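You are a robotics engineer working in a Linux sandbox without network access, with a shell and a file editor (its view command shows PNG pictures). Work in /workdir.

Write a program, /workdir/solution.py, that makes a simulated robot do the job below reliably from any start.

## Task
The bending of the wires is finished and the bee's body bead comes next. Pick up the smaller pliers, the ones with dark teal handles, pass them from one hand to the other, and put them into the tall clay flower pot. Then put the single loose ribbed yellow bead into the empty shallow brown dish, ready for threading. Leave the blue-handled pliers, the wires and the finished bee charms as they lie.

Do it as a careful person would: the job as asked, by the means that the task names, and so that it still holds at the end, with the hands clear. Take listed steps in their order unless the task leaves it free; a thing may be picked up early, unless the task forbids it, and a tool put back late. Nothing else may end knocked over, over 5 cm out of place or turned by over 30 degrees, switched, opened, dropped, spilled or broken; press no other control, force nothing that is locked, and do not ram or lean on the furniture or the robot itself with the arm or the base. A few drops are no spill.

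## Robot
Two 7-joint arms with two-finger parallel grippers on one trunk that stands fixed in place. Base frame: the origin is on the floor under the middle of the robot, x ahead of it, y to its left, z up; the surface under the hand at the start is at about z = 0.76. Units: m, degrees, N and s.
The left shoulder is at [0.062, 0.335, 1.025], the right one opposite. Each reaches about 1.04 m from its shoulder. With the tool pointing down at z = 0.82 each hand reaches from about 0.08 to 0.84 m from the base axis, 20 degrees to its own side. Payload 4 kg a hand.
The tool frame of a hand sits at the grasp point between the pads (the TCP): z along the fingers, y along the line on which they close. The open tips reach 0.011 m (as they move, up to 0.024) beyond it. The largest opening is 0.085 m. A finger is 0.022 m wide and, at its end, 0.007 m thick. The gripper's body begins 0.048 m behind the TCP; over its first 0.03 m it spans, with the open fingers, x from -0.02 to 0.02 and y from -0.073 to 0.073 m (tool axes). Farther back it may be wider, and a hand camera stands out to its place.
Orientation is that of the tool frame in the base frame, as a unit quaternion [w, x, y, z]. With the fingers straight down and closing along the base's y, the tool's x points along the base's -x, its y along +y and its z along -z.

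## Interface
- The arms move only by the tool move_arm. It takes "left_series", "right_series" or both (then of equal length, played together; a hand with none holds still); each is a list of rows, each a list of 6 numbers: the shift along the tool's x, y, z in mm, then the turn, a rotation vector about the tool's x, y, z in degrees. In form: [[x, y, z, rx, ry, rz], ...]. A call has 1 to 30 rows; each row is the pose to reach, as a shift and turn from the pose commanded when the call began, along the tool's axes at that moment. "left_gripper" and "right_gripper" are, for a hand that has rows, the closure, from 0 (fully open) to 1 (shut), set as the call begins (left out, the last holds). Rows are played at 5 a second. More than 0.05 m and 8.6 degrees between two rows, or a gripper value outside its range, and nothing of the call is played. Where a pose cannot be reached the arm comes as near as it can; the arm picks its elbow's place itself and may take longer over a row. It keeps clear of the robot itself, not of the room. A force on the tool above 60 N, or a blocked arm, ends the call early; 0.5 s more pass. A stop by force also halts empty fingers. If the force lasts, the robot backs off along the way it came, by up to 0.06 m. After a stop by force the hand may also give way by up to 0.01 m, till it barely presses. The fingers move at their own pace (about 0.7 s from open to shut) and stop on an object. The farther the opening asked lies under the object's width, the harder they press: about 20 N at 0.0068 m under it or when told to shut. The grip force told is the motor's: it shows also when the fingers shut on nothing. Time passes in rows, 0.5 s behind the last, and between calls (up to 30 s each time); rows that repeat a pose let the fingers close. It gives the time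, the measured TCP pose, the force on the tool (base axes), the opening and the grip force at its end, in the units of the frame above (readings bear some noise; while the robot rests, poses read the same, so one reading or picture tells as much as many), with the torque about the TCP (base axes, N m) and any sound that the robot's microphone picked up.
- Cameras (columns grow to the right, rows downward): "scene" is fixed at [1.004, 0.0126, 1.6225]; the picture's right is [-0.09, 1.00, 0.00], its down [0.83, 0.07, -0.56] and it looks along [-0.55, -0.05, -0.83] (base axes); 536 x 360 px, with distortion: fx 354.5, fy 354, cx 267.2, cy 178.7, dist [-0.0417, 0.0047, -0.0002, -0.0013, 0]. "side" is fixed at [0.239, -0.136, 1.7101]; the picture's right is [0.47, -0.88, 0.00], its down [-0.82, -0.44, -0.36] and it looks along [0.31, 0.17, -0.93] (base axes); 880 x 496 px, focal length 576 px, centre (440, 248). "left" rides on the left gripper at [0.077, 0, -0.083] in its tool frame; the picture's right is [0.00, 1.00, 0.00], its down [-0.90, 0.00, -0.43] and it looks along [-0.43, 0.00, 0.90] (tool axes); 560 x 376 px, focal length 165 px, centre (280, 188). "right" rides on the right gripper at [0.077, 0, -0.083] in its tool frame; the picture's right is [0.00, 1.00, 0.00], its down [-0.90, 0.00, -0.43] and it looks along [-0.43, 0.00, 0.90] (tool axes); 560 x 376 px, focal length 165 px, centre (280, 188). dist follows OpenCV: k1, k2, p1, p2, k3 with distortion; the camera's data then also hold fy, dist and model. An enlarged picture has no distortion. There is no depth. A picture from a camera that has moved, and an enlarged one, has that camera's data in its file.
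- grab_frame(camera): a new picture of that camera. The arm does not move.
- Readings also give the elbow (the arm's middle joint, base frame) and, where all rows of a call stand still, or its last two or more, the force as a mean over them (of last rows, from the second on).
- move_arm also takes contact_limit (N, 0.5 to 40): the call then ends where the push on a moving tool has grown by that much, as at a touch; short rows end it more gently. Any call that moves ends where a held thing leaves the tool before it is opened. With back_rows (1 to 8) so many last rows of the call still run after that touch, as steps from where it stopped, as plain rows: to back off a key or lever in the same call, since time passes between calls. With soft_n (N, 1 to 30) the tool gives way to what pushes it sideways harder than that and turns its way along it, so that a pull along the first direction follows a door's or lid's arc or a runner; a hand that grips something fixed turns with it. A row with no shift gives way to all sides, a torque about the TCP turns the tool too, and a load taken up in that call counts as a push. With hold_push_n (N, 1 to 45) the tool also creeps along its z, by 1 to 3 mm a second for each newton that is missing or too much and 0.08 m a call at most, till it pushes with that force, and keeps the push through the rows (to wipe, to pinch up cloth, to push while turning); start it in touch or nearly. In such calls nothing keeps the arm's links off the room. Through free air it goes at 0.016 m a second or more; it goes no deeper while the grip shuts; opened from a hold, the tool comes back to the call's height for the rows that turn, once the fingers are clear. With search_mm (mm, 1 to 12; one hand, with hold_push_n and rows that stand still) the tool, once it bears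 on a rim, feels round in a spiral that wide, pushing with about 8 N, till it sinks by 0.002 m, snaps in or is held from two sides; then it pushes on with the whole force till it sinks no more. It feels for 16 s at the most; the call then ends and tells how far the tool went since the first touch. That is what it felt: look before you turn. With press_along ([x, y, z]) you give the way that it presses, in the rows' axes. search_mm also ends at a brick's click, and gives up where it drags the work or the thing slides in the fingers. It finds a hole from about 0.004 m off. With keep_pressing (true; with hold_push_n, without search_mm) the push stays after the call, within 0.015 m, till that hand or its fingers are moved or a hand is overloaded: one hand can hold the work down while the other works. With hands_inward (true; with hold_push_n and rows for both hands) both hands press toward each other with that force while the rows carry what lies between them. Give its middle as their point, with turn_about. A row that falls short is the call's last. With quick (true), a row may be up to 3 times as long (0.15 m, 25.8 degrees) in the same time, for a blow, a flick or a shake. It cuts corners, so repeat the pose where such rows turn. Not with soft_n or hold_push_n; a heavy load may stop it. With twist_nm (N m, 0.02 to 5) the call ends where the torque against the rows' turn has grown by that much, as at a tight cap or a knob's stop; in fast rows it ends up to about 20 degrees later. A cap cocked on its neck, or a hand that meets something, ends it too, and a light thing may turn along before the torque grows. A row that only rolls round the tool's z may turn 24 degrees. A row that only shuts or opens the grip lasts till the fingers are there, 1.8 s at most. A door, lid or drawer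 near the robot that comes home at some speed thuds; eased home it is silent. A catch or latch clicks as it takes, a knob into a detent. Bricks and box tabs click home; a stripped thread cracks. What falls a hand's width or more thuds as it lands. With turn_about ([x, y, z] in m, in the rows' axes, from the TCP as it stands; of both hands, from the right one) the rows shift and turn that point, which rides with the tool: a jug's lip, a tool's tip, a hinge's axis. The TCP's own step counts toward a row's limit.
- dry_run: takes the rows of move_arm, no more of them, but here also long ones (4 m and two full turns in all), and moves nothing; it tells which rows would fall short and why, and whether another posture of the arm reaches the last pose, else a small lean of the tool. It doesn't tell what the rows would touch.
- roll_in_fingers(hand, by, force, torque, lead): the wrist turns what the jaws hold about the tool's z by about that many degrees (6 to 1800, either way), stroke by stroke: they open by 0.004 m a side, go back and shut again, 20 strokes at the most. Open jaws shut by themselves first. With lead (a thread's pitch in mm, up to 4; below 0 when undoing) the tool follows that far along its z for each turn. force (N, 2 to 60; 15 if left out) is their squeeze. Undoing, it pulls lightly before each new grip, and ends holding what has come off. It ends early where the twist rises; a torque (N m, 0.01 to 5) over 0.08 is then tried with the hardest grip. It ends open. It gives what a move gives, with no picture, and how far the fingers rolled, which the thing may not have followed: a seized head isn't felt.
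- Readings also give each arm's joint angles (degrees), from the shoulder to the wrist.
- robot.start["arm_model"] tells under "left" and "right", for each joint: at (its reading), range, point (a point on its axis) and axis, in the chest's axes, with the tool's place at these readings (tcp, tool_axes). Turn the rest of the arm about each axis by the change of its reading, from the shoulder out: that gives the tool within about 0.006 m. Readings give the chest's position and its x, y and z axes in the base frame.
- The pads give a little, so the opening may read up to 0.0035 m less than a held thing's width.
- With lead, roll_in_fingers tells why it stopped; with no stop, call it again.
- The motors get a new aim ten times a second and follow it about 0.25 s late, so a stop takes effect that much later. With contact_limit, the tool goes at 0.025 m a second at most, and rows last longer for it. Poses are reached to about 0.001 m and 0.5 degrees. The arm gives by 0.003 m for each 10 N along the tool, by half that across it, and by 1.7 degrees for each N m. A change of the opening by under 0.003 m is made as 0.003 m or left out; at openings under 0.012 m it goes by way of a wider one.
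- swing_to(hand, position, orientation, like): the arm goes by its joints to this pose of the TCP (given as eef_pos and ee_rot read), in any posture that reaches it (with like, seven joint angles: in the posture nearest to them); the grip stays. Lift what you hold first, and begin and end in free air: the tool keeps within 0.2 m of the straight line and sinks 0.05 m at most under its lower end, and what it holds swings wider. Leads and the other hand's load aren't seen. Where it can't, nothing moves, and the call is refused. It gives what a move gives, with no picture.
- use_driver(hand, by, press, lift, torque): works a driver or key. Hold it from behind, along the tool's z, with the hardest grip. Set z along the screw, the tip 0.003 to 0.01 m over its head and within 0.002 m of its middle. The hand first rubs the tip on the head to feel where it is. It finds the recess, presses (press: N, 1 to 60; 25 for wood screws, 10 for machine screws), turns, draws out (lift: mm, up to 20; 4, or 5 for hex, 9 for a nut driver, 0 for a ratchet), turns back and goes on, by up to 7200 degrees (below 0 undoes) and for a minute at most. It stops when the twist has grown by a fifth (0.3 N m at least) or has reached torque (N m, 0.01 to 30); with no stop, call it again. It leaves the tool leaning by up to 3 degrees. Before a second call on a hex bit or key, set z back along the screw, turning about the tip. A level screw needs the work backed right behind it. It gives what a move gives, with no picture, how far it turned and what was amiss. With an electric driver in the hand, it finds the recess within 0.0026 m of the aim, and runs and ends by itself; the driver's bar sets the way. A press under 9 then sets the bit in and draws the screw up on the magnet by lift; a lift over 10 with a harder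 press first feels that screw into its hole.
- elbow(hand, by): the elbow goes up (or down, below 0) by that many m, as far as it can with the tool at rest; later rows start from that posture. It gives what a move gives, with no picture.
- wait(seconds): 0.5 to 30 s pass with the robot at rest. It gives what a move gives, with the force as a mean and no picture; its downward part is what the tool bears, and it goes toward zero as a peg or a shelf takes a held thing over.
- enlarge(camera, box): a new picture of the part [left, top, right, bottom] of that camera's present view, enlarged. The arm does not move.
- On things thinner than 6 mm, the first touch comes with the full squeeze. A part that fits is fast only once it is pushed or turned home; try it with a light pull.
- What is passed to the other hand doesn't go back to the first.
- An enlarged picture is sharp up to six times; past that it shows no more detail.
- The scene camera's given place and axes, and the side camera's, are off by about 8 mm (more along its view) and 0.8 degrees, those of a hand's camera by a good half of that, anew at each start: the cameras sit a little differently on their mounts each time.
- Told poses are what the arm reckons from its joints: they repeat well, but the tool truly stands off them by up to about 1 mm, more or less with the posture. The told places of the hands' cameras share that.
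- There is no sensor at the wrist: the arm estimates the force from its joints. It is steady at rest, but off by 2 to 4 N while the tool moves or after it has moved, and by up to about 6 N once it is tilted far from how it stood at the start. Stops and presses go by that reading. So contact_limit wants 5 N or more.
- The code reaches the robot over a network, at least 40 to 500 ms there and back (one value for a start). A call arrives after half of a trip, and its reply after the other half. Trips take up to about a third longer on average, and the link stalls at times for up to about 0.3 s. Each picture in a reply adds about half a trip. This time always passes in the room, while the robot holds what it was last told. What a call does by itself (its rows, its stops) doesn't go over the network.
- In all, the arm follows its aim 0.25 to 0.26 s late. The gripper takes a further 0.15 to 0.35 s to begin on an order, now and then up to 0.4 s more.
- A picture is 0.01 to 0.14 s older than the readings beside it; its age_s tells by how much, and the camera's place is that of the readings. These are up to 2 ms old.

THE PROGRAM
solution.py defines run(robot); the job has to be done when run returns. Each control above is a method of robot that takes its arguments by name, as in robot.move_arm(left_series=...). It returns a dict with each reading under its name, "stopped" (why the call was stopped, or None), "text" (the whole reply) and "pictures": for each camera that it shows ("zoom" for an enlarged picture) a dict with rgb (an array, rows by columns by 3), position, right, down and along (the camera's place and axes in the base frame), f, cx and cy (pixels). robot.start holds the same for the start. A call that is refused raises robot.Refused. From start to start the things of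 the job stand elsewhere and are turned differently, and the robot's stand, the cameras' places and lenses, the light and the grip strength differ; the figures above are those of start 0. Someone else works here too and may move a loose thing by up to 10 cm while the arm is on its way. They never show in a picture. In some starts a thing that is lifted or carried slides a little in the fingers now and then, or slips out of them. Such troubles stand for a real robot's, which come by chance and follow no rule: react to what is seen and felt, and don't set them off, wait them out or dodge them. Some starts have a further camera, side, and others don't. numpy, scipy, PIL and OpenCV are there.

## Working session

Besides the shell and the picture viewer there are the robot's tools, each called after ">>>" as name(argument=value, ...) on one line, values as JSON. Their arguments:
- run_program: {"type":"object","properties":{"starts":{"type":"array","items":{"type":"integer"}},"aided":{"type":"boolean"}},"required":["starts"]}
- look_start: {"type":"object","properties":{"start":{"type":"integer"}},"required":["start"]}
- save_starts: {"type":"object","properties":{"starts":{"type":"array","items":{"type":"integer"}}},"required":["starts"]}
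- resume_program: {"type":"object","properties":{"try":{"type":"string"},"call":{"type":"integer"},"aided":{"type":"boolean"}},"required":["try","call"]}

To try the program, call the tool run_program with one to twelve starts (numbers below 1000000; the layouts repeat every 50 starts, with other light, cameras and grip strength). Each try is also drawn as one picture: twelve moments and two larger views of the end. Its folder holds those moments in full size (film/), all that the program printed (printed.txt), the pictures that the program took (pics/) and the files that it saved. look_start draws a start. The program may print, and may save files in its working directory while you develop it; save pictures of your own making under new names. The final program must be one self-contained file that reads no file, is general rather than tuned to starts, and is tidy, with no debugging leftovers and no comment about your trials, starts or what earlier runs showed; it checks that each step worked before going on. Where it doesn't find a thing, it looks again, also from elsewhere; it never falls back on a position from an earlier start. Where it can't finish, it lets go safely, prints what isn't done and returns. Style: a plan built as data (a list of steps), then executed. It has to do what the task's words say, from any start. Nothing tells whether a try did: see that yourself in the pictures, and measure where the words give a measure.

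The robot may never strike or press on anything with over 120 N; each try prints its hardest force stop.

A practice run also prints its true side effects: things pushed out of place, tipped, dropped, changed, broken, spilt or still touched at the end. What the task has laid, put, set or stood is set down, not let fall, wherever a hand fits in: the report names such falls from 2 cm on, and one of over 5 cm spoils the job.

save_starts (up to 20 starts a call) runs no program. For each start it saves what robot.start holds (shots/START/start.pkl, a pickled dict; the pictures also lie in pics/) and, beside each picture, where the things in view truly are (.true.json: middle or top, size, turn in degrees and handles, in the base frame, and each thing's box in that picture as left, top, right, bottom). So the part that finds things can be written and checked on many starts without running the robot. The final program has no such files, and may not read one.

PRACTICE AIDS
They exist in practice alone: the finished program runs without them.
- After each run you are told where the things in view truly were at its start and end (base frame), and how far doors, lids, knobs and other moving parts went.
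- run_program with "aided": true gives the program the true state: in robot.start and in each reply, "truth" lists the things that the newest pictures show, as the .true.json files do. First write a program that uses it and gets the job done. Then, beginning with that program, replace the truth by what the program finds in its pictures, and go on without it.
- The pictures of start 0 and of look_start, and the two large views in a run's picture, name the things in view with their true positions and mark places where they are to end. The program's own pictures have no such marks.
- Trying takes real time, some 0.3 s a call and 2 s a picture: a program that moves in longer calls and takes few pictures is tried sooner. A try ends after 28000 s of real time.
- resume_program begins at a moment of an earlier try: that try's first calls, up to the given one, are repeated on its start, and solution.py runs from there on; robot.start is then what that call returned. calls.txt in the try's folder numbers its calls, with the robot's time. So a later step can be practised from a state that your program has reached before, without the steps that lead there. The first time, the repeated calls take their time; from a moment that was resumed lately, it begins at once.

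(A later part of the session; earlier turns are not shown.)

>>> run_program(starts=[5026,5178,5232,5385,5437,5588,5639,5790,5841,5993,6044,6196])

```text
start 5026: the program ran to its end; ended at 130 s after 61 calls; force stops 0; side effects: none; picture: runs/029_start5026/film.png
truly, at the start (base frame, m): round nose pliers middle [0.709, -0.308, 0.764], turned -160.0 degrees; clay plant pot middle [0.557, 0.285, 0.816], turned 72.0 degrees; ribbed bead middle [0.716, -0.093, 0.766], turned -63.0 degrees; bead dish middle [0.481, -0.005, 0.771], turned 17.0 degrees
truly, at the end (base frame, m): round nose pliers middle [0.553, 0.294, 0.82], turned -84.0 degrees; clay plant pot middle [0.557, 0.285, 0.816], turned 72.0 degrees; ribbed bead middle [0.482, -0.003, 0.77], turned 38.0 degrees; bead dish middle [0.481, -0.005, 0.771], turned 17.0 degrees; pliers handle middle [0.582, 0.291, 0.834], turned to 22.6 degrees (shut 0.0, open 23.0); vise jaw middle [0.429, 0.72, 0.824], slid to 0.01 (shut 0.0, open 0.03); order card middle [0.5, -0.668, 0.76], turned -2.0 degrees; rubber stamp middle [0.605, -0.672, 0.799], turned -10.0 degrees; vise crank middle [0.378, 0.72, 0.792], turned to 900.0 degrees (shut 0.0, open 2690.0); pair of wings middle [0.736, 0.474, 0.765], turned -87.0 degrees; wing dish middle [0.755, 0.475, 0.771], turned -90.0 degrees; pair of wings middle [0.755, 0.477, 0.765], turned -94.0 degrees; pair of wings middle [0.774, 0.475, 0.765], turned -84.0 degrees
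truly, parts that move: vise jaw slides from 0 (shut) to 30 (open) mm: 10 at the start, 10 to 10 on the way, 10 at the end; vise crank turns from 0 (shut) to 2690 (open) degrees: 900 at the start, 900 to 900 on the way, 900 at the end; pliers handle turns from 0 (shut) to 23 (open) degrees: 22.6 at the start, -0 to 22.6 on the way, 22.6 at the end; stock drawer slides from 0 (shut) to 320 (open) mm: 0 at the start, 0 to 0 on the way, 0 at the end; pliers handle turns from 0 (shut) to 23 (open) degrees: -0 at the start, -0 to -0 on the way, -0 at the end; pliers handle turns from 0 (shut) to 34 (open) degrees: 0 at the start, 0 to 0 on the way, 0 at the end; pliers handle turns from 0 (shut) to 23 (open) degrees: -0 at the start, -0 to -0 on the way, -0 at the end; pliers handle turns from 0 (shut) to 23 (open) degrees: -0 at the start, -0 to -0 on the way, -0 at the end
All steps are done.

start 5178: the program ran to its end; ended at 171 s after 77 calls; force stops 0; side effects: none; picture: runs/029_start5178/film.png
truly, at the start (base frame, m): round nose pliers middle [0.936, -0.149, 0.764], turned 41.0 degrees; clay plant pot middle [0.582, 0.332, 0.816], turned -68.0 degrees; ribbed bead middle [0.668, 0.046, 0.766], turned 8.0 degrees; bead dish middle [0.582, -0.157, 0.771], turned 142.0 degrees
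truly, at the end (base frame, m): round nose pliers middle [0.576, 0.341, 0.82], turned -95.0 degrees; clay plant pot middle [0.582, 0.332, 0.816], turned -68.0 degrees; ribbed bead middle [0.584, -0.158, 0.77], turned -43.0 degrees; bead dish middle [0.582, -0.157, 0.771], turned 142.0 degrees; pliers handle middle [0.605, 0.334, 0.831], turned to 22.6 degrees (shut 0.0, open 23.0); rubber stamp middle [0.555, -0.572, 0.799], turned -10.0 degrees; order card middle [0.45, -0.568, 0.76], turned -2.0 degrees; ink pad middle [0.525, -0.685, 0.768], turned -90.0 degrees; pair of wings middle [0.686, 0.574, 0.765], turned -87.0 degrees; bee charm middle [0.726, -0.469, 0.765], turned -42.0 degrees; wing dish middle [0.705, 0.575, 0.771], turned -90.0 degrees; pair of wings middle [0.705, 0.577, 0.765], turned -94.0 degrees; bee charm middle [0.719, -0.327, 0.765], turned -55.0 degrees; pair of wings middle [0.724, 0.575, 0.765], turned -84.0 degrees
truly, parts that move: pliers handle turns from 0 (shut) to 23 (open) degrees: 22.6 at the start, 22.6 to 22.6 on the way, 22.6 at the end; pliers handle turns from 0 (shut) to 34 (open) degrees: 0 at the start, 0 to 0 on the way, 0 at the end; scale tare button slides from 0 (shut) to 2 (open) mm: -0 at the start, -0 to -0 on the way, -0 at the end; pliers handle turns from 0 (shut) to 23 (open) degrees: 22.6 at the start, 22.6 to 22.6 on the way, 22.6 at the end; pliers handle turns from 0 (shut) to 23 (open) degrees: 22.6 at the start, -0 to 22.6 on the way, 22.6 at the end; stock drawer slides from 0 (shut) to 320 (open) mm: 0 at the start, 0 to 0 on the way, 0 at the end; pliers handle turns from 0 (shut) to 23 (open) degrees: -0 at the start, -0 to -0 on the way, -0 at the end; pliers handle turns from 0 (shut) to 23 (open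) degrees: 22.6 at the start, 22.6 to 22.6 on the way, 22.6 at the end
pick up the teal pliers: the teal pliers did not stay in place
All steps are done.

start 5232: the program ran to its end; ended at 133 s after 63 calls; force stops 0; side effects: none; picture: runs/029_start5232/film.png
truly, at the start (base frame, m): round nose pliers middle [0.97, -0.221, 0.764], turned 177.0 degrees; clay plant pot middle [0.606, 0.231, 0.816], turned -77.0 degrees; ribbed bead middle [0.737, -0.063, 0.766], turned -162.0 degrees; bead dish middle [0.502, -0.219, 0.771], turned 74.0 degrees
truly, at the end (base frame, m): round nose pliers middle [0.598, 0.238, 0.82], turned -79.0 degrees; clay plant pot middle [0.606, 0.231, 0.816], turned -77.0 degrees; ribbed bead middle [0.502, -0.219, 0.77], turned -164.0 degrees; bead dish middle [0.502, -0.219, 0.771], turned 74.0 degrees; order card middle [0.5, -0.568, 0.76], turned -2.0 degrees; pliers handle middle [0.628, 0.239, 0.832], turned to 22.6 degrees (shut 0.0, open 23.0); rubber stamp middle [0.605, -0.572, 0.799], turned -10.0 degrees; ink pad middle [0.575, -0.685, 0.768], turned -90.0 degrees
truly, parts that move: pliers handle turns from 0 (shut) to 23 (open) degrees: 22.6 at the start, -0 to 22.6 on the way, 22.6 at the end; scale tare button slides from 0 (shut) to 2 (open) mm: -0 at the start, -0 to -0 on the way, -0 at the end; pliers handle turns from 0 (shut) to 23 (open) degrees: -0 at the start, -0 to -0 on the way, -0 at the end; pliers handle turns from 0 (shut) to 34 (open) degrees: 0 at the start, 0 to 0 on the way, 0 at the end; pliers handle turns from 0 (shut) to 23 (open) degrees: -0 at the start, -0 to -0 on the way, -0 at the end; pliers handle turns from 0 (shut) to 23 (open) degrees: -0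 at the start, -0 to -0 on the way, -0 at the end; pliers handle turns from 0 (shut) to 23 (open) degrees: 22.6 at the start, 22.6 to 22.6 on the way, 22.6 at the end; pliers handle turns from 0 (shut) to 23 (open) degrees: 22.6 at the start, 22.6 to 22.6 on the way, 22.6 at the end
All steps are done.

start 5385: the program ran to its end; ended at 152 s after 75 calls; force stops 0; side effects: none; picture: runs/029_start5385/film.png
truly, at the start (base frame, m): round nose pliers middle [0.947, -0.215, 0.764], turned -77.0 degrees; clay plant pot middle [0.496, 0.112, 0.816], turned -32.0 degrees; ribbed bead middle [0.695, -0.013, 0.766], turned 26.0 degrees; bead dish middle [0.598, -0.092, 0.771], turned -172.0 degrees
truly, at the end (base frame, m): round nose pliers middle [0.489, 0.119, 0.82], turned -64.0 degrees; clay plant pot middle [0.496, 0.112, 0.816], turned -32.0 degrees; ribbed bead middle [0.598, -0.091, 0.77], turned 23.0 degrees; bead dish middle [0.598, -0.092, 0.771], turned -172.0 degrees; rubber stamp middle [0.555, -0.622, 0.799], turned -10.0 degrees; order card middle [0.45, -0.618, 0.76], turned -2.0 degrees; pliers handle middle [0.518, 0.125, 0.834], turned to 22.6 degrees (shut 0.0, open 23.0); pair of wings middle [0.686, 0.524, 0.765], turned -87.0 degrees; wing dish middle [0.705, 0.525, 0.771], turned -90.0 degrees; pair of wings middle [0.705, 0.527, 0.765], turned -94.0 degrees; bee charm middle [0.719, -0.377, 0.765], turned -55.0 degrees; pair of wings middle [0.724, 0.525, 0.765], turned -84.0 degrees; bee charm middle [0.726, -0.519, 0.765], turned -42.0 degrees; vise jaw middle [0.379, 0.77, 0.824], slid to 0.01 (shut 0.0, open 0.03); ink pad middle [0.525, -0.735, 0.768], turned -90.0 degrees
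truly, parts that move: vise jaw slides from 0 (shut) to 30 (open) mm: 10 at the start, 10 to 10 on the way, 10 at the end; pliers handle turns from 0 (shut) to 23 (open) degrees: 22.6 at the start, -0 to 22.6 on the way, 22.6 at the end; scale tare button slides from 0 (shut) to 2 (open) mm: -0 at the start, -0 to -0 on the way, -0 at the end; stock drawer slides from 0 (shut) to 320 (open) mm: 0 at the start, 0 to 0 on the way, 0 at the end; pliers handle turns from 0 (shut) to 23 (open) degrees: -0 at the start, -0 to -0 on the way, -0 at the end; pliers handle turns from 0 (shut) to 34 (open) degrees: 0 at the start, 0 to 0 on the way, 0 at the end; pliers handle turns from 0 (shut) to 23 (open) degrees: -0 at the start, -0 to -0 on the way, -0 at the end; pliers handle turns from 0 (shut) to 23 (open) degrees: -0 at the start, -0 to -0 on the way, -0 at the end
All steps are done.

start 5437: the program ran to its end; ended at 254 s after 131 calls; force stops 0; side effects: none; picture: runs/029_start5437/film.png
truly, at the start (base frame, m): round nose pliers middle [0.824, -0.043, 0.764], turned -5.0 degrees; clay plant pot middle [0.673, 0.335, 0.816], turned 34.0 degrees; ribbed bead middle [0.814, 0.164, 0.766], turned -44.0 degrees; bead dish middle [0.506, -0.197, 0.771], turned 60.0 degrees; order card middle [0.5, -0.568, 0.76], turned -2.0 degrees
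truly, at the end (base frame, m): round nose pliers middle [0.665, 0.342, 0.82], turned -80.0 degrees; clay plant pot middle [0.673, 0.335, 0.816], turned 34.0 degrees; ribbed bead middle [0.505, -0.193, 0.77], turned -50.0 degrees; bead dish middle [0.506, -0.197, 0.771], turned 60.0 degrees; order card middle [0.5, -0.568, 0.76], turned -2.0 degrees; pliers handle middle [0.695, 0.342, 0.832], turned to 22.6 degrees (shut 0.0, open 23.0); rubber stamp middle [0.605, -0.572, 0.799], turned -10.0 degrees; ink pad middle [0.575, -0.685, 0.768], turned -90.0 degrees; pair of wings middle [0.736, 0.574, 0.765], turned -87.0 degrees
truly, parts that move: pliers handle turns from 0 (shut) to 23 (open) degrees: 22.6 at the start, 22.6 to 22.6 on the way, 22.6 at the end; pliers handle turns from 0 (shut) to 34 (open) degrees: 0 at the start, 0 to 0 on the way, 0 at the end; pliers handle turns from 0 (shut) to 23 (open) degrees: -0 at the start, -0 to -0 on the way, -0 at the end; pliers handle turns from 0 (shut) to 23 (open) degrees: 22.6 at the start, 22.6 to 22.6 on the way, 22.6 at the end; pliers handle turns from 0 (shut) to 23 (open) degrees: -0 at the start, -0 to -0 on the way, -0 at the end; pliers handle turns from 0 (shut) to 23 (open) degrees: 22.6 at the start, 22.6 to 22.6 on the way, 22.6 at the end; stock drawer slides from 0 (shut) to 320 (open) mm: 0 at the start, 0 to 0 on the way, 0 at the end; pliers handle turns from 0 (shut) to 23 (open) degrees: -0 at the start, -0 to -0 on the way, -0 at the end
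bring the pliers within easy reach: it slipped out of the right hand
bring the pliers within easy reach: it slipped out of the right hand
pass the pliers to the other hand: it slipped out of the right hand
pass the pliers to the other hand: it slipped out of the right hand
pass the pliers to the other hand: it slipped out of the right hand
All steps are done.

start 5588: the program ran to its end; ended at 151 s after 69 calls; force stops 0; side effects: none; picture: runs/029_start5588/film.png
truly, at the start (base frame, m): round nose pliers middle [0.83, -0.269, 0.764], turned 73.0 degrees; clay plant pot middle [0.554, 0.092, 0.816], turned -22.0 degrees; ribbed bead middle [0.834, -0.117, 0.766], turned 33.0 degrees; bead dish middle [0.63, -0.364, 0.771], turned -48.0 degrees
truly, at the end (base frame, m): round nose pliers middle [0.544, 0.098, 0.82], turned -73.0 degrees; clay plant pot middle [0.554, 0.092, 0.816], turned -22.0 degrees; ribbed bead middle [0.627, -0.357, 0.77], turned -44.0 degrees; bead dish middle [0.63, -0.364, 0.771], turned -48.0 degrees; vise jaw middle [0.479, 0.72, 0.824], slid to 0.01 (shut 0.0, open 0.03); order card middle [0.55, -0.668, 0.76], turned -2.0 degrees; vise crank middle [0.428, 0.72, 0.792], turned to 900.0 degrees (shut 0.0, open 2690.0); pliers handle middle [0.574, 0.102, 0.831], turned to 22.6 degrees (shut 0.0, open 23.0); rubber stamp middle [0.655, -0.672, 0.799], turned -10.0 degrees
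truly, parts that move: vise jaw slides from 0 (shut) to 30 (open) mm: 10 at the start, 10 to 10 on the way, 10 at the end; vise crank turns from 0 (shut) to 2690 (open) degrees: 900 at the start, 900 to 900 on the way, 900 at the end; pliers handle turns from 0 (shut) to 23 (open) degrees: 22.6 at the start, 22.6 to 22.6 on the way, 22.6 at the end; pliers handle turns from 0 (shut) to 34 (open) degrees: 0 at the start, 0 to 0 on the way, 0 at the end; pliers handle turns from 0 (shut) to 23 (open) degrees: 22.6 at the start, 22.6 to 22.6 on the way, 22.6 at the end; pliers handle turns from 0 (shut) to 23 (open) degrees: 22.6 at the start, 22.6 to 22.6 on the way, 22.6 at the end; pliers handle turns from 0 (shut) to 23 (open) degrees: 22.6 at the start, 22.6 to 22.6 on the way, 22.6 at the end; stock drawer slides from 0 (shut) to 320 (open) mm: 0 at the start, 0 to 0 on the way, 0 at the end
pick up the teal pliers: the teal pliers did not stay in place
All steps are done.

start 5639: the program ran to its end; ended at 249 s after 93 calls; force stops 0; side effects: none; picture: runs/029_start5639/film.png
truly, at the start (base frame, m): round nose pliers middle [0.794, -0.284, 0.764], turned -55.0 degrees; clay plant pot middle [0.669, 0.286, 0.816], turned 11.0 degrees; ribbed bead middle [0.734, 0.026, 0.766], turned -177.0 degrees; bead dish middle [0.566, -0.197, 0.771], turned -43.0 degrees
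truly, at the end (base frame, m): round nose pliers middle [0.66, 0.29, 0.82], turned -56.0 degrees; clay plant pot middle [0.669, 0.286, 0.816], turned 11.0 degrees; ribbed bead middle [0.566, -0.198, 0.77], turned 132.0 degrees; bead dish middle [0.566, -0.197, 0.771], turned -43.0 degrees; pliers handle middle [0.687, 0.302, 0.833], turned to 22.6 degrees (shut 0.0, open 23.0); vise jaw middle [0.429, 0.72, 0.824], slid to 0.01 (shut 0.0, open 0.03); order card middle [0.5, -0.668, 0.76], turned -2.0 degrees; rubber stamp middle [0.605, -0.672, 0.799], turned -10.0 degrees; vise crank middle [0.378, 0.72, 0.792], turned to 900.0 degrees (shut 0.0, open 2690.0); pair of wings middle [0.736, 0.474, 0.765], turned -87.0 degrees; wing dish middle [0.755, 0.475, 0.771], turned -90.0 degrees; pair of wings middle [0.755, 0.477, 0.765], turned -94.0 degrees; pair of wings middle [0.774, 0.475, 0.765], turned -84.0 degrees
truly, parts that move: vise jaw slides from 0 (shut) to 30 (open) mm: 10 at the start, 10 to 10 on the way, 10 at the end; vise crank turns from 0 (shut) to 2690 (open) degrees: 900 at the start, 900 to 900 on the way, 900 at the end; pliers handle turns from 0 (shut) to 23 (open) degrees: 22.6 at the start, -0 to 22.6 on the way, 22.6 at the end; pliers handle turns from 0 (shut) to 23 (open) degrees: 18.5 at the start, 17.7 to 18.5 on the way, 17.7 at the end; pliers handle turns from 0 (shut) to 34 (open) degrees: 0 at the start, 0 to 0 on the way, 0 at the end; pliers handle turns from 0 (shut) to 23 (open) degrees: 17.9 at the start, 17.9 to 17.9 on the way, 17.9 at the end; pliers handle turns from 0 (shut) to 23 (open) degrees: 17.8 at the start, 17.8 to 19.9 on the way, 19.8 at the end; stock drawer slides from 0 (shut) to 320 (open) mm: 0 at the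 start, 0 to 0 on the way, 0 at the end
pass the pliers to the other hand: the left hand missed the handle
pass the pliers to the other hand: the left hand missed the handle
pass the pliers to the other hand: the hands have no place to meet
All steps are done.

start 5790: the program ran to its end; ended at 221 s after 107 calls; force stops 0; side effects: none; picture: runs/029_start5790/film.png
truly, at the start (base frame, m): round nose pliers middle [0.936, -0.221, 0.764], turned 180.0 degrees; clay plant pot middle [0.692, 0.296, 0.816], turned 127.0 degrees; ribbed bead middle [0.844, -0.086, 0.766], turned 10.0 degrees; bead dish middle [0.657, -0.103, 0.771], turned -136.0 degrees
truly, at the end (base frame, m): round nose pliers middle [0.685, 0.303, 0.82], turned -81.0 degrees; clay plant pot middle [0.692, 0.296, 0.816], turned 127.0 degrees; ribbed bead middle [0.656, -0.106, 0.77], turned -19.0 degrees; bead dish middle [0.657, -0.103, 0.771], turned -137.0 degrees; order card middle [0.55, -0.568, 0.76], turned -2.0 degrees; pliers handle middle [0.714, 0.303, 0.832], turned to 22.6 degrees (shut 0.0, open 23.0); rubber stamp middle [0.655, -0.572, 0.799], turned -10.0 degrees; ink pad middle [0.625, -0.685, 0.768], turned -90.0 degrees
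truly, parts that move: pliers handle turns from 0 (shut) to 23 (open) degrees: 22.6 at the start, -0 to 22.6 on the way, 22.6 at the end; stock drawer slides from 0 (shut) to 320 (open) mm: 0 at the start, 0 to 0 on the way, 0 at the end; scale tare button slides from 0 (shut) to 2 (open) mm: -0 at the start, -0 to -0 on the way, -0 at the end; pliers handle turns from 0 (shut) to 23 (open) degrees: 22.6 at the start, 22.6 to 22.6 on the way, 22.6 at the end; pliers handle turns from 0 (shut) to 34 (open) degrees: 0 at the start, 0 to 0 on the way, 0 at the end; pliers handle turns from 0 (shut) to 23 (open) degrees: 22.6 at the start, 22.6 to 22.6 on the way, 22.6 at the end; pliers handle turns from 0 (shut) to 23 (open) degrees: -0 at the start, -0 to 22.6 on the way, 22.6 at the end; pliers handle turns from 0 (shut) to 23 (open) degrees: -0 at the start, -0 to 22.6 on the way, 22.6 at the end
pick up the teal pliers: the teal pliers did not stay in place
pass the pliers to the other hand: it slipped out of the right hand
All steps are done.

start 5841: the program ran to its end; ended at 124 s after 60 calls; force stops 0; side effects: none; picture: runs/029_start5841/film.png
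truly, at the start (base frame, m): round nose pliers middle [0.752, -0.077, 0.764], turned 13.0 degrees; clay plant pot middle [0.668, 0.203, 0.816], turned 89.0 degrees; ribbed bead middle [0.695, -0.178, 0.766], turned 162.0 degrees; bead dish middle [0.642, 0.065, 0.771], turned -81.0 degrees
truly, at the end (base frame, m): round nose pliers middle [0.667, 0.217, 0.823], turned -85.0 degrees; clay plant pot middle [0.668, 0.203, 0.816], turned 89.0 degrees; ribbed bead middle [0.641, 0.076, 0.77], turned -116.0 degrees; bead dish middle [0.642, 0.065, 0.771], turned -81.0 degrees; order card middle [0.5, -0.568, 0.76], turned -2.0 degrees; rubber stamp middle [0.605, -0.572, 0.799], turned -10.0 degrees; pliers handle middle [0.696, 0.21, 0.836], turned to 22.6 degrees (shut 0.0, open 23.0); ink pad middle [0.575, -0.685, 0.768], turned -90.0 degrees; pair of wings middle [0.736, 0.574, 0.765], turned -87.0 degrees
truly, parts that move: pliers handle turns from 0 (shut) to 23 (open) degrees: 22.6 at the start, 22.6 to 22.6 on the way, 22.6 at the end; pliers handle turns from 0 (shut) to 34 (open) degrees: 0 at the start, 0 to 0 on the way, 0 at the end; stock drawer slides from 0 (shut) to 320 (open) mm: 0 at the start, 0 to 0 on the way, 0 at the end; pliers handle turns from 0 (shut) to 23 (open) degrees: -0 at the start, -0 to -0 on the way, -0 at the end; pliers handle turns from 0 (shut) to 23 (open) degrees: -0 at the start, -0 to -0 on the way, -0 at the end; pliers handle turns from 0 (shut) to 23 (open) degrees: -0 at the start, -0 to -0 on the way, -0 at the end; pliers handle turns from 0 (shut) to 23 (open) degrees: -0 at the start, -0 to -0 on the way, -0 at the end; pliers handle turns from 0 (shut) to 23 (open) degrees: 22.6 at the start, 22.6 to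 22.6 on the way, 22.6 at the end
All steps are done.

start 5993: the program ran to its end; ended at 135 s after 63 calls; force stops 0; side effects: none; picture: runs/029_start5993/film.png
truly, at the start (base frame, m): round nose pliers middle [0.753, -0.107, 0.764], turned -104.0 degrees; clay plant pot middle [0.66, 0.155, 0.816], turned 151.0 degrees; ribbed bead middle [0.856, -0.181, 0.766], turned -53.0 degrees; bead dish middle [0.533, -0.068, 0.771], turned 135.0 degrees
truly, at the end (base frame, m): round nose pliers middle [0.653, 0.162, 0.82], turned -76.0 degrees; clay plant pot middle [0.66, 0.155, 0.816], turned 151.0 degrees; ribbed bead middle [0.534, -0.07, 0.77], turned 80.0 degrees; bead dish middle [0.533, -0.068, 0.771], turned 135.0 degrees; order card middle [0.5, -0.568, 0.76], turned -2.0 degrees; rubber stamp middle [0.605, -0.572, 0.799], turned -10.0 degrees; ink pad middle [0.575, -0.685, 0.768], turned -90.0 degrees; pliers handle middle [0.682, 0.164, 0.832], turned to 22.6 degrees (shut 0.0, open 23.0); pair of wings middle [0.736, 0.574, 0.765], turned -87.0 degrees
truly, parts that move: pliers handle turns from 0 (shut) to 23 (open) degrees: 22.6 at the start, 22.6 to 22.6 on the way, 22.6 at the end; pliers handle turns from 0 (shut) to 34 (open) degrees: 0 at the start, 0 to 0 on the way, 0 at the end; stock drawer slides from 0 (shut) to 320 (open) mm: 0 at the start, 0 to 0 on the way, 0 at the end; pliers handle turns from 0 (shut) to 23 (open) degrees: -0 at the start, -0 to -0 on the way, -0 at the end; pliers handle turns from 0 (shut) to 23 (open) degrees: -0 at the start, -0 to -0 on the way, -0 at the end; pliers handle turns from 0 (shut) to 23 (open) degrees: -0 at the start, -0 to -0 on the way, -0 at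 the end; pliers handle turns from 0 (shut) to 23 (open) degrees: -0 at the start, -0 to -0 on the way, -0 at the end; pliers handle turns from 0 (shut) to 23 (open) degrees: -0 at the start, -0 to -0 on the way, -0 at the end
All steps are done.

start 6044: the program ran to its end; ended at 122 s after 61 calls; force stops 0; side effects: none; picture: runs/029_start6044/film.png
truly, at the start (base frame, m): round nose pliers middle [0.844, -0.244, 0.764], turned 78.0 degrees; clay plant pot middle [0.342, 0.188, 0.816], turned -3.0 degrees; ribbed bead middle [0.566, -0.144, 0.766], turned -46.0 degrees; bead dish middle [0.384, -0.234, 0.771], turned 166.0 degrees; bee charm middle [0.569, -0.377, 0.765], turned -55.0 degrees; bee charm middle [0.576, -0.519, 0.765], turned -42.0 degrees; long nose pliers middle [0.671, 0.023, 0.765], turned -20.0 degrees; pliers handle middle [0.666, 0.046, 0.765], turned to 0.0 degrees (shut 0.0, open 34.0); rubber stamp middle [0.405, -0.622, 0.799], turned -10.0 degrees; amber bead middle [0.695, -0.382, 0.77], turned -78.0 degrees; amber bead middle [0.702, -0.358, 0.77], turned 10.0 degrees; curved wire middle [0.683, -0.02, 0.76]; round bead middle [0.677, -0.471, 0.77], turned -80.0 degrees; round bead middle [0.671, -0.495, 0.77], turned -21.0 degrees; bead dish middle [0.71, -0.375, 0.771], turned -90.0 degrees
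truly, at the end (base frame, m): round nose pliers middle [0.339, 0.179, 0.821], turned 78.0 degrees; clay plant pot middle [0.342, 0.188, 0.816], turned -3.0 degrees; ribbed bead middle [0.383, -0.235, 0.77], turned 17.0 degrees; bead dish middle [0.384, -0.234, 0.771], turned 166.0 degrees; pair of wings middle [0.536, 0.524, 0.765], turned -87.0 degrees; wing dish middle [0.555, 0.525, 0.771], turned -90.0 degrees; bee charm middle [0.569, -0.377, 0.765], turned -55.0 degrees; pair of wings middle [0.555, 0.527, 0.765], turned -94.0 degrees; pliers handle middle [0.368, 0.181, 0.835], turned to 22.6 degrees (shut 0.0, open 23.0); pair of wings middle [0.574, 0.525, 0.765], turned -84.0 degrees; bee charm middle [0.576, -0.519, 0.765], turned -42.0 degrees; rubber stamp middle [0.405, -0.622, 0.799], turned -10.0 degrees; round bead middle [0.677, -0.471, 0.77], turned -80.0 degrees; round bead middle [0.671, -0.495, 0.77], turned -21.0 degrees; amber bead middle [0.695, -0.382, 0.77], turned -78.0 degrees; round bead middle [0.692, -0.487, 0.77], turned -39.0 degrees
truly, parts that move: pliers handle turns from 0 (shut) to 34 (open) degrees: 0 at the start, 0 to 0 on the way, 0 at the end; punch lever turns from 0 (shut) to 24 (open) degrees: -0 at the start, -0 to -0 on the way, -0 at the end; punch drawer slides from 0 (shut) to 50 (open) mm: 0 at the start, 0 to 0 on the way, 0 at the end; pliers handle turns from 0 (shut) to 23 (open) degrees: 22.6 at the start, -0 to 22.6 on the way, 22.6 at the end; scale tare button slides from 0 (shut) to 2 (open) mm: -0 at the start, -0 to -0 on the way, -0 at the end; pliers handle turns from 0 (shut) to 23 (open) degrees: -0 at the start, -0 to -0 on the way, -0 at the end; pliers handle turns from 0 (shut) to 34 (open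) degrees: 0 at the start, 0 to 0 on the way, 0 at the end; pliers handle turns from 0 (shut) to 23 (open) degrees: -0 at the start, -0 to -0 on the way, -0 at the end
All steps are done.

start 6196: the program ran to its end; ended at 205 s after 89 calls; force stops 0; side effects: none; picture: runs/029_start6196/film.png
truly, at the start (base frame, m): round nose pliers middle [0.855, -0.137, 0.764], turned 63.0 degrees; clay plant pot middle [0.421, 0.175, 0.816], turned -53.0 degrees; ribbed bead middle [0.588, -0.09, 0.766], turned -47.0 degrees; bead dish middle [0.373, -0.026, 0.771], turned -125.0 degrees
truly, at the end (base frame, m): round nose pliers middle [0.41, 0.183, 0.82], turned -90.0 degrees; clay plant pot middle [0.421, 0.175, 0.816], turned -53.0 degrees; ribbed bead middle [0.376, -0.025, 0.77], turned 44.0 degrees; bead dish middle [0.373, -0.026, 0.771], turned -125.0 degrees; rubber stamp middle [0.455, -0.572, 0.799], turned -10.0 degrees; pliers handle middle [0.441, 0.18, 0.83], turned to 22.6 degrees (shut 0.0, open 23.0); order card middle [0.35, -0.568, 0.76], turned -2.0 degrees; bee charm middle [0.626, -0.469, 0.765], turned -42.0 degrees; pair of wings middle [0.586, 0.574, 0.765], turned -87.0 degrees; bee charm middle [0.619, -0.327, 0.765], turned -55.0 degrees; wing dish middle [0.605, 0.575, 0.771], turned -90.0 degrees; pair of wings middle [0.605, 0.577, 0.765], turned -94.0 degrees; pair of wings middle [0.624, 0.575, 0.765], turned -84.0 degrees; round bead middle [0.721, -0.445, 0.77], turned -21.0 degrees; ink pad middle [0.425, -0.685, 0.768], turned -90.0 degrees; round bead middle [0.727, -0.421, 0.77], turned -80.0 degrees
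truly, parts that move: pliers handle turns from 0 (shut) to 23 (open) degrees: 22.6 at the start, 22.6 to 22.6 on the way, 22.6 at the end; scale tare button slides from 0 (shut) to 2 (open) mm: -0 at the start, -0 to -0 on the way, -0 at the end; pliers handle turns from 0 (shut) to 34 (open) degrees: 0 at the start, 0 to 0 on the way, 0 at the end; pliers handle turns from 0 (shut) to 23 (open) degrees: 22.6 at the start, -0 to 22.6 on the way, 22.6 at the end; pliers handle turns from 0 (shut) to 23 (open) degrees: 22.6 at the start, 22.6 to 22.6 on the way, 22.6 at the end; pliers handle turns from 0 (shut) to 23 (open) degrees: -0 at the start, -0 to -0 on the way, -0 at the end; pliers handle turns from 0 (shut) to 23 (open) degrees: -0 at the start, -0 to -0 on the way, -0 at the end; pliers handle turns from 0 (shut) to 23 (open) degrees: 22.6 at the start, 22.6 to 22.6 on the way, 22.6 at the end
bring the pliers within easy reach: it slipped out of the right hand
All steps are done.
```

View /workdir/runs/029_start5639/film.png

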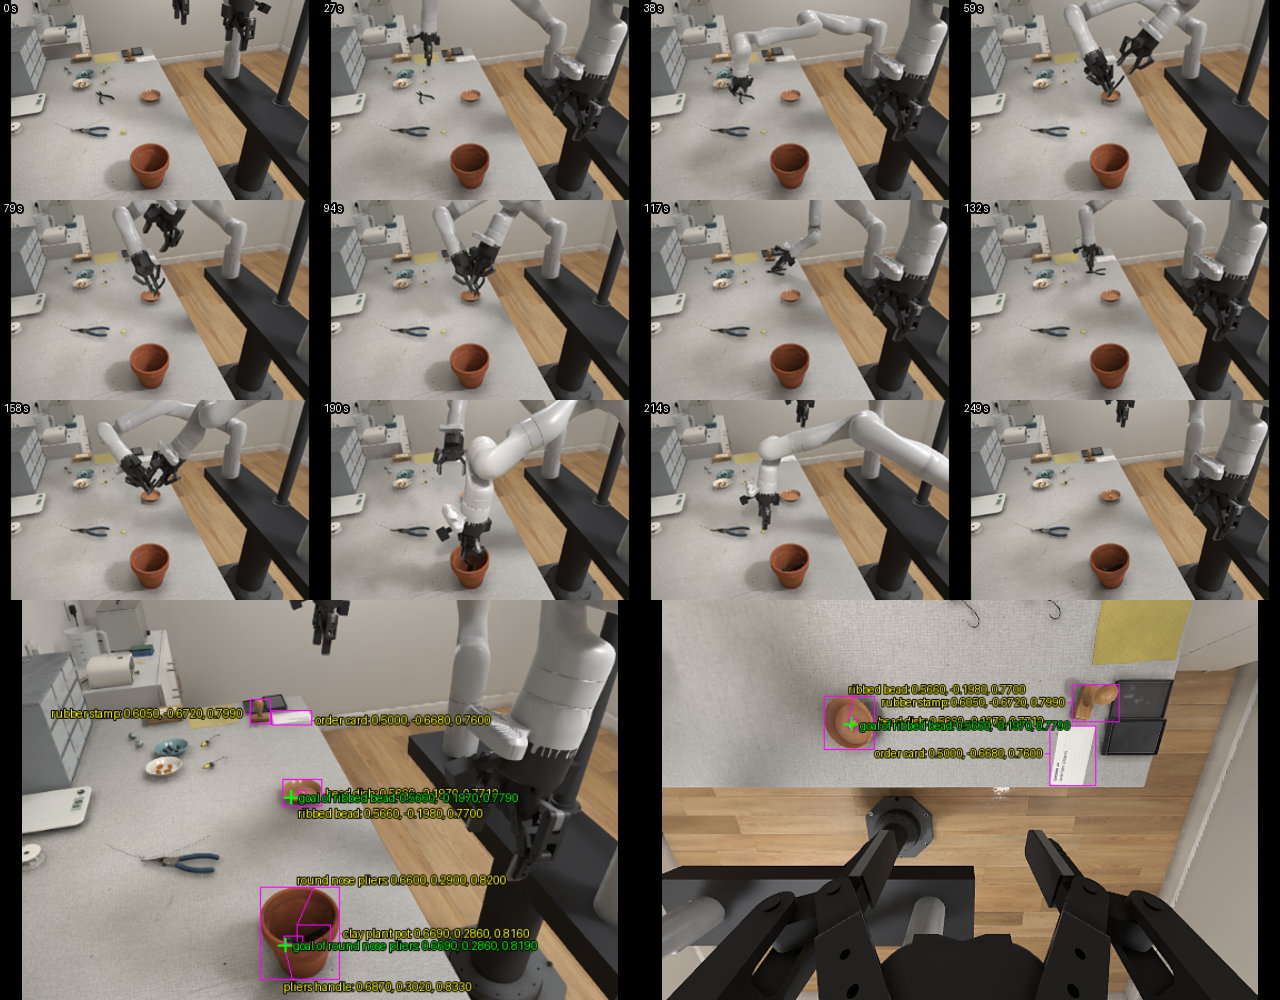

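```bash
cd /workdir && md5sum solution.py dev/final_026.py && python3 dev/lint.py; ls -d runs/02[6-9]_start* | wc -l; for k in "slipped out" "did not stay in place" "did not close" "swivelled" "missed the handle" "no place to meet" "Not done" "All steps are done"; do echo "$k: $(cat runs/02[6-9]_start*/printed.txt | grep -c "$k") times in $(grep -l "$k" runs/02[6-9]_start*/printed.txt | wc -l) tries"; done; grep -n "#" solution.py | cut -c1-150 | head -40
```

```text
dde134a8645cc93a006c2774d7d0ebbe  solution.py
dde134a8645cc93a006c2774d7d0ebbe  dev/final_026.py
unused def run
48
slipped out: 15 times in 8 tries
did not stay in place: 11 times in 11 tries
did not close: 1 times in 1 tries
swivelled: 2 times in 1 tries
missed the handle: 2 times in 1 tries
no place to meet: 1 times in 1 tries
Not done: 0 times in 0 tries
All steps are done: 48 times in 48 tries
11:# ----------------------------------------------------------------------------- geometry (m, degrees)
15:WORK_AREA = (0.15, 1.15, -0.6, 0.6)  # x from, x to, y from, y to
97:# ----------------------------------------------------------------------------- pictures
206:# ----------------------------------------------------------------------------- finding things
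208:# A thing as seen: its place, the azimuth of its long axis, and how well the picture fits (0 to 1).
210:# A round vessel: the name of its colour and its outer circles (height, radius), the rim first.
218:# The pliers' frame lies in the joint: x towards the nose, z across the flat side. Lines of the half
219:# on the +y side, with the pliers sprung open.
461:# ----------------------------------------------------------------------------- the hands
464:TIP_REACH, PAD_HALF_WIDTH = 0.0237, 0.011  # of nearly shut fingers, from the TCP
465:TOOL_LENGTH, ARM_REACH = 0.3095, 0.724  # wrist to TCP; shoulder to wrist with the elbow a little bent
468:CRUISE = POT_RIM + 0.04  # hands and loads cross the table above this height
506:        self.load = np.zeros((0, 3))  # points of what it holds, in the tool frame
526:    # Seeing
559:    # Reach
596:    # Moving
740:# ----------------------------------------------------------------------------- choosing poses
742:# A place to grip a lying thing, in its own frame: the point, the azimuth of the part that goes between
743:# the pads, that part's width, and how much worse than the best site it is.
751:# A way to grip. skew: how far the thing has to turn to lie square between the pads; lean: how far the
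752:# fingers point along the thing's x; held: the thing's pose in the tool frame once it is gripped.
755:# What a grip has to mind: obstacles, the room on the table (or None), and tool poses that did not work.
757:# What a load is carried over: the x of the table's near edge, the obstacles, and the room on the table.
760:NEAR_AREA = (0.35, 0.9, -0.5, 0.5)  # where things may be laid down
761:ENTRY = 0.14  # length of the straight way into the pot
843:            # Fingers that slant towards the nose need their low corner near the hinge, or they ride up on it.
1020:# ----------------------------------------------------------------------------- the job
1022:# A thing of the job: how it is found, and the score from which a sighting counts.
1029:SWIVELS = (0, 30, -30, 60, -60)  # turns between the pads under which held pliers are looked for
1043:        self.seen = {}  # thing: its latest sighting
1044:        self.mistaken = defaultdict(list)  # thing: places where a closer look did not find it
1045:        self.failed_grips, self.blocked = [], []  # tool poses where a grip, places where a laying down failed
1046:        self.gripped_at = None  # the tool pose of the latest grip on the table
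1049:        self.searches = Counter()  # thing: how often it was searched for in vain
1050:        self.taker = None  # the hand that the pliers were passed to
1051:        self.carrier = self.carried = self.held = None  # a hand, what it holds, and that thing's pose in it
1052:        self.fetching = False  # the pliers are held by a grip that only serves to bring them nearer
1053:        self.setbacks = 0  # since a hand last took something
1054:        self.released = set()  # things that have left a hand
1057:    # Finding
```

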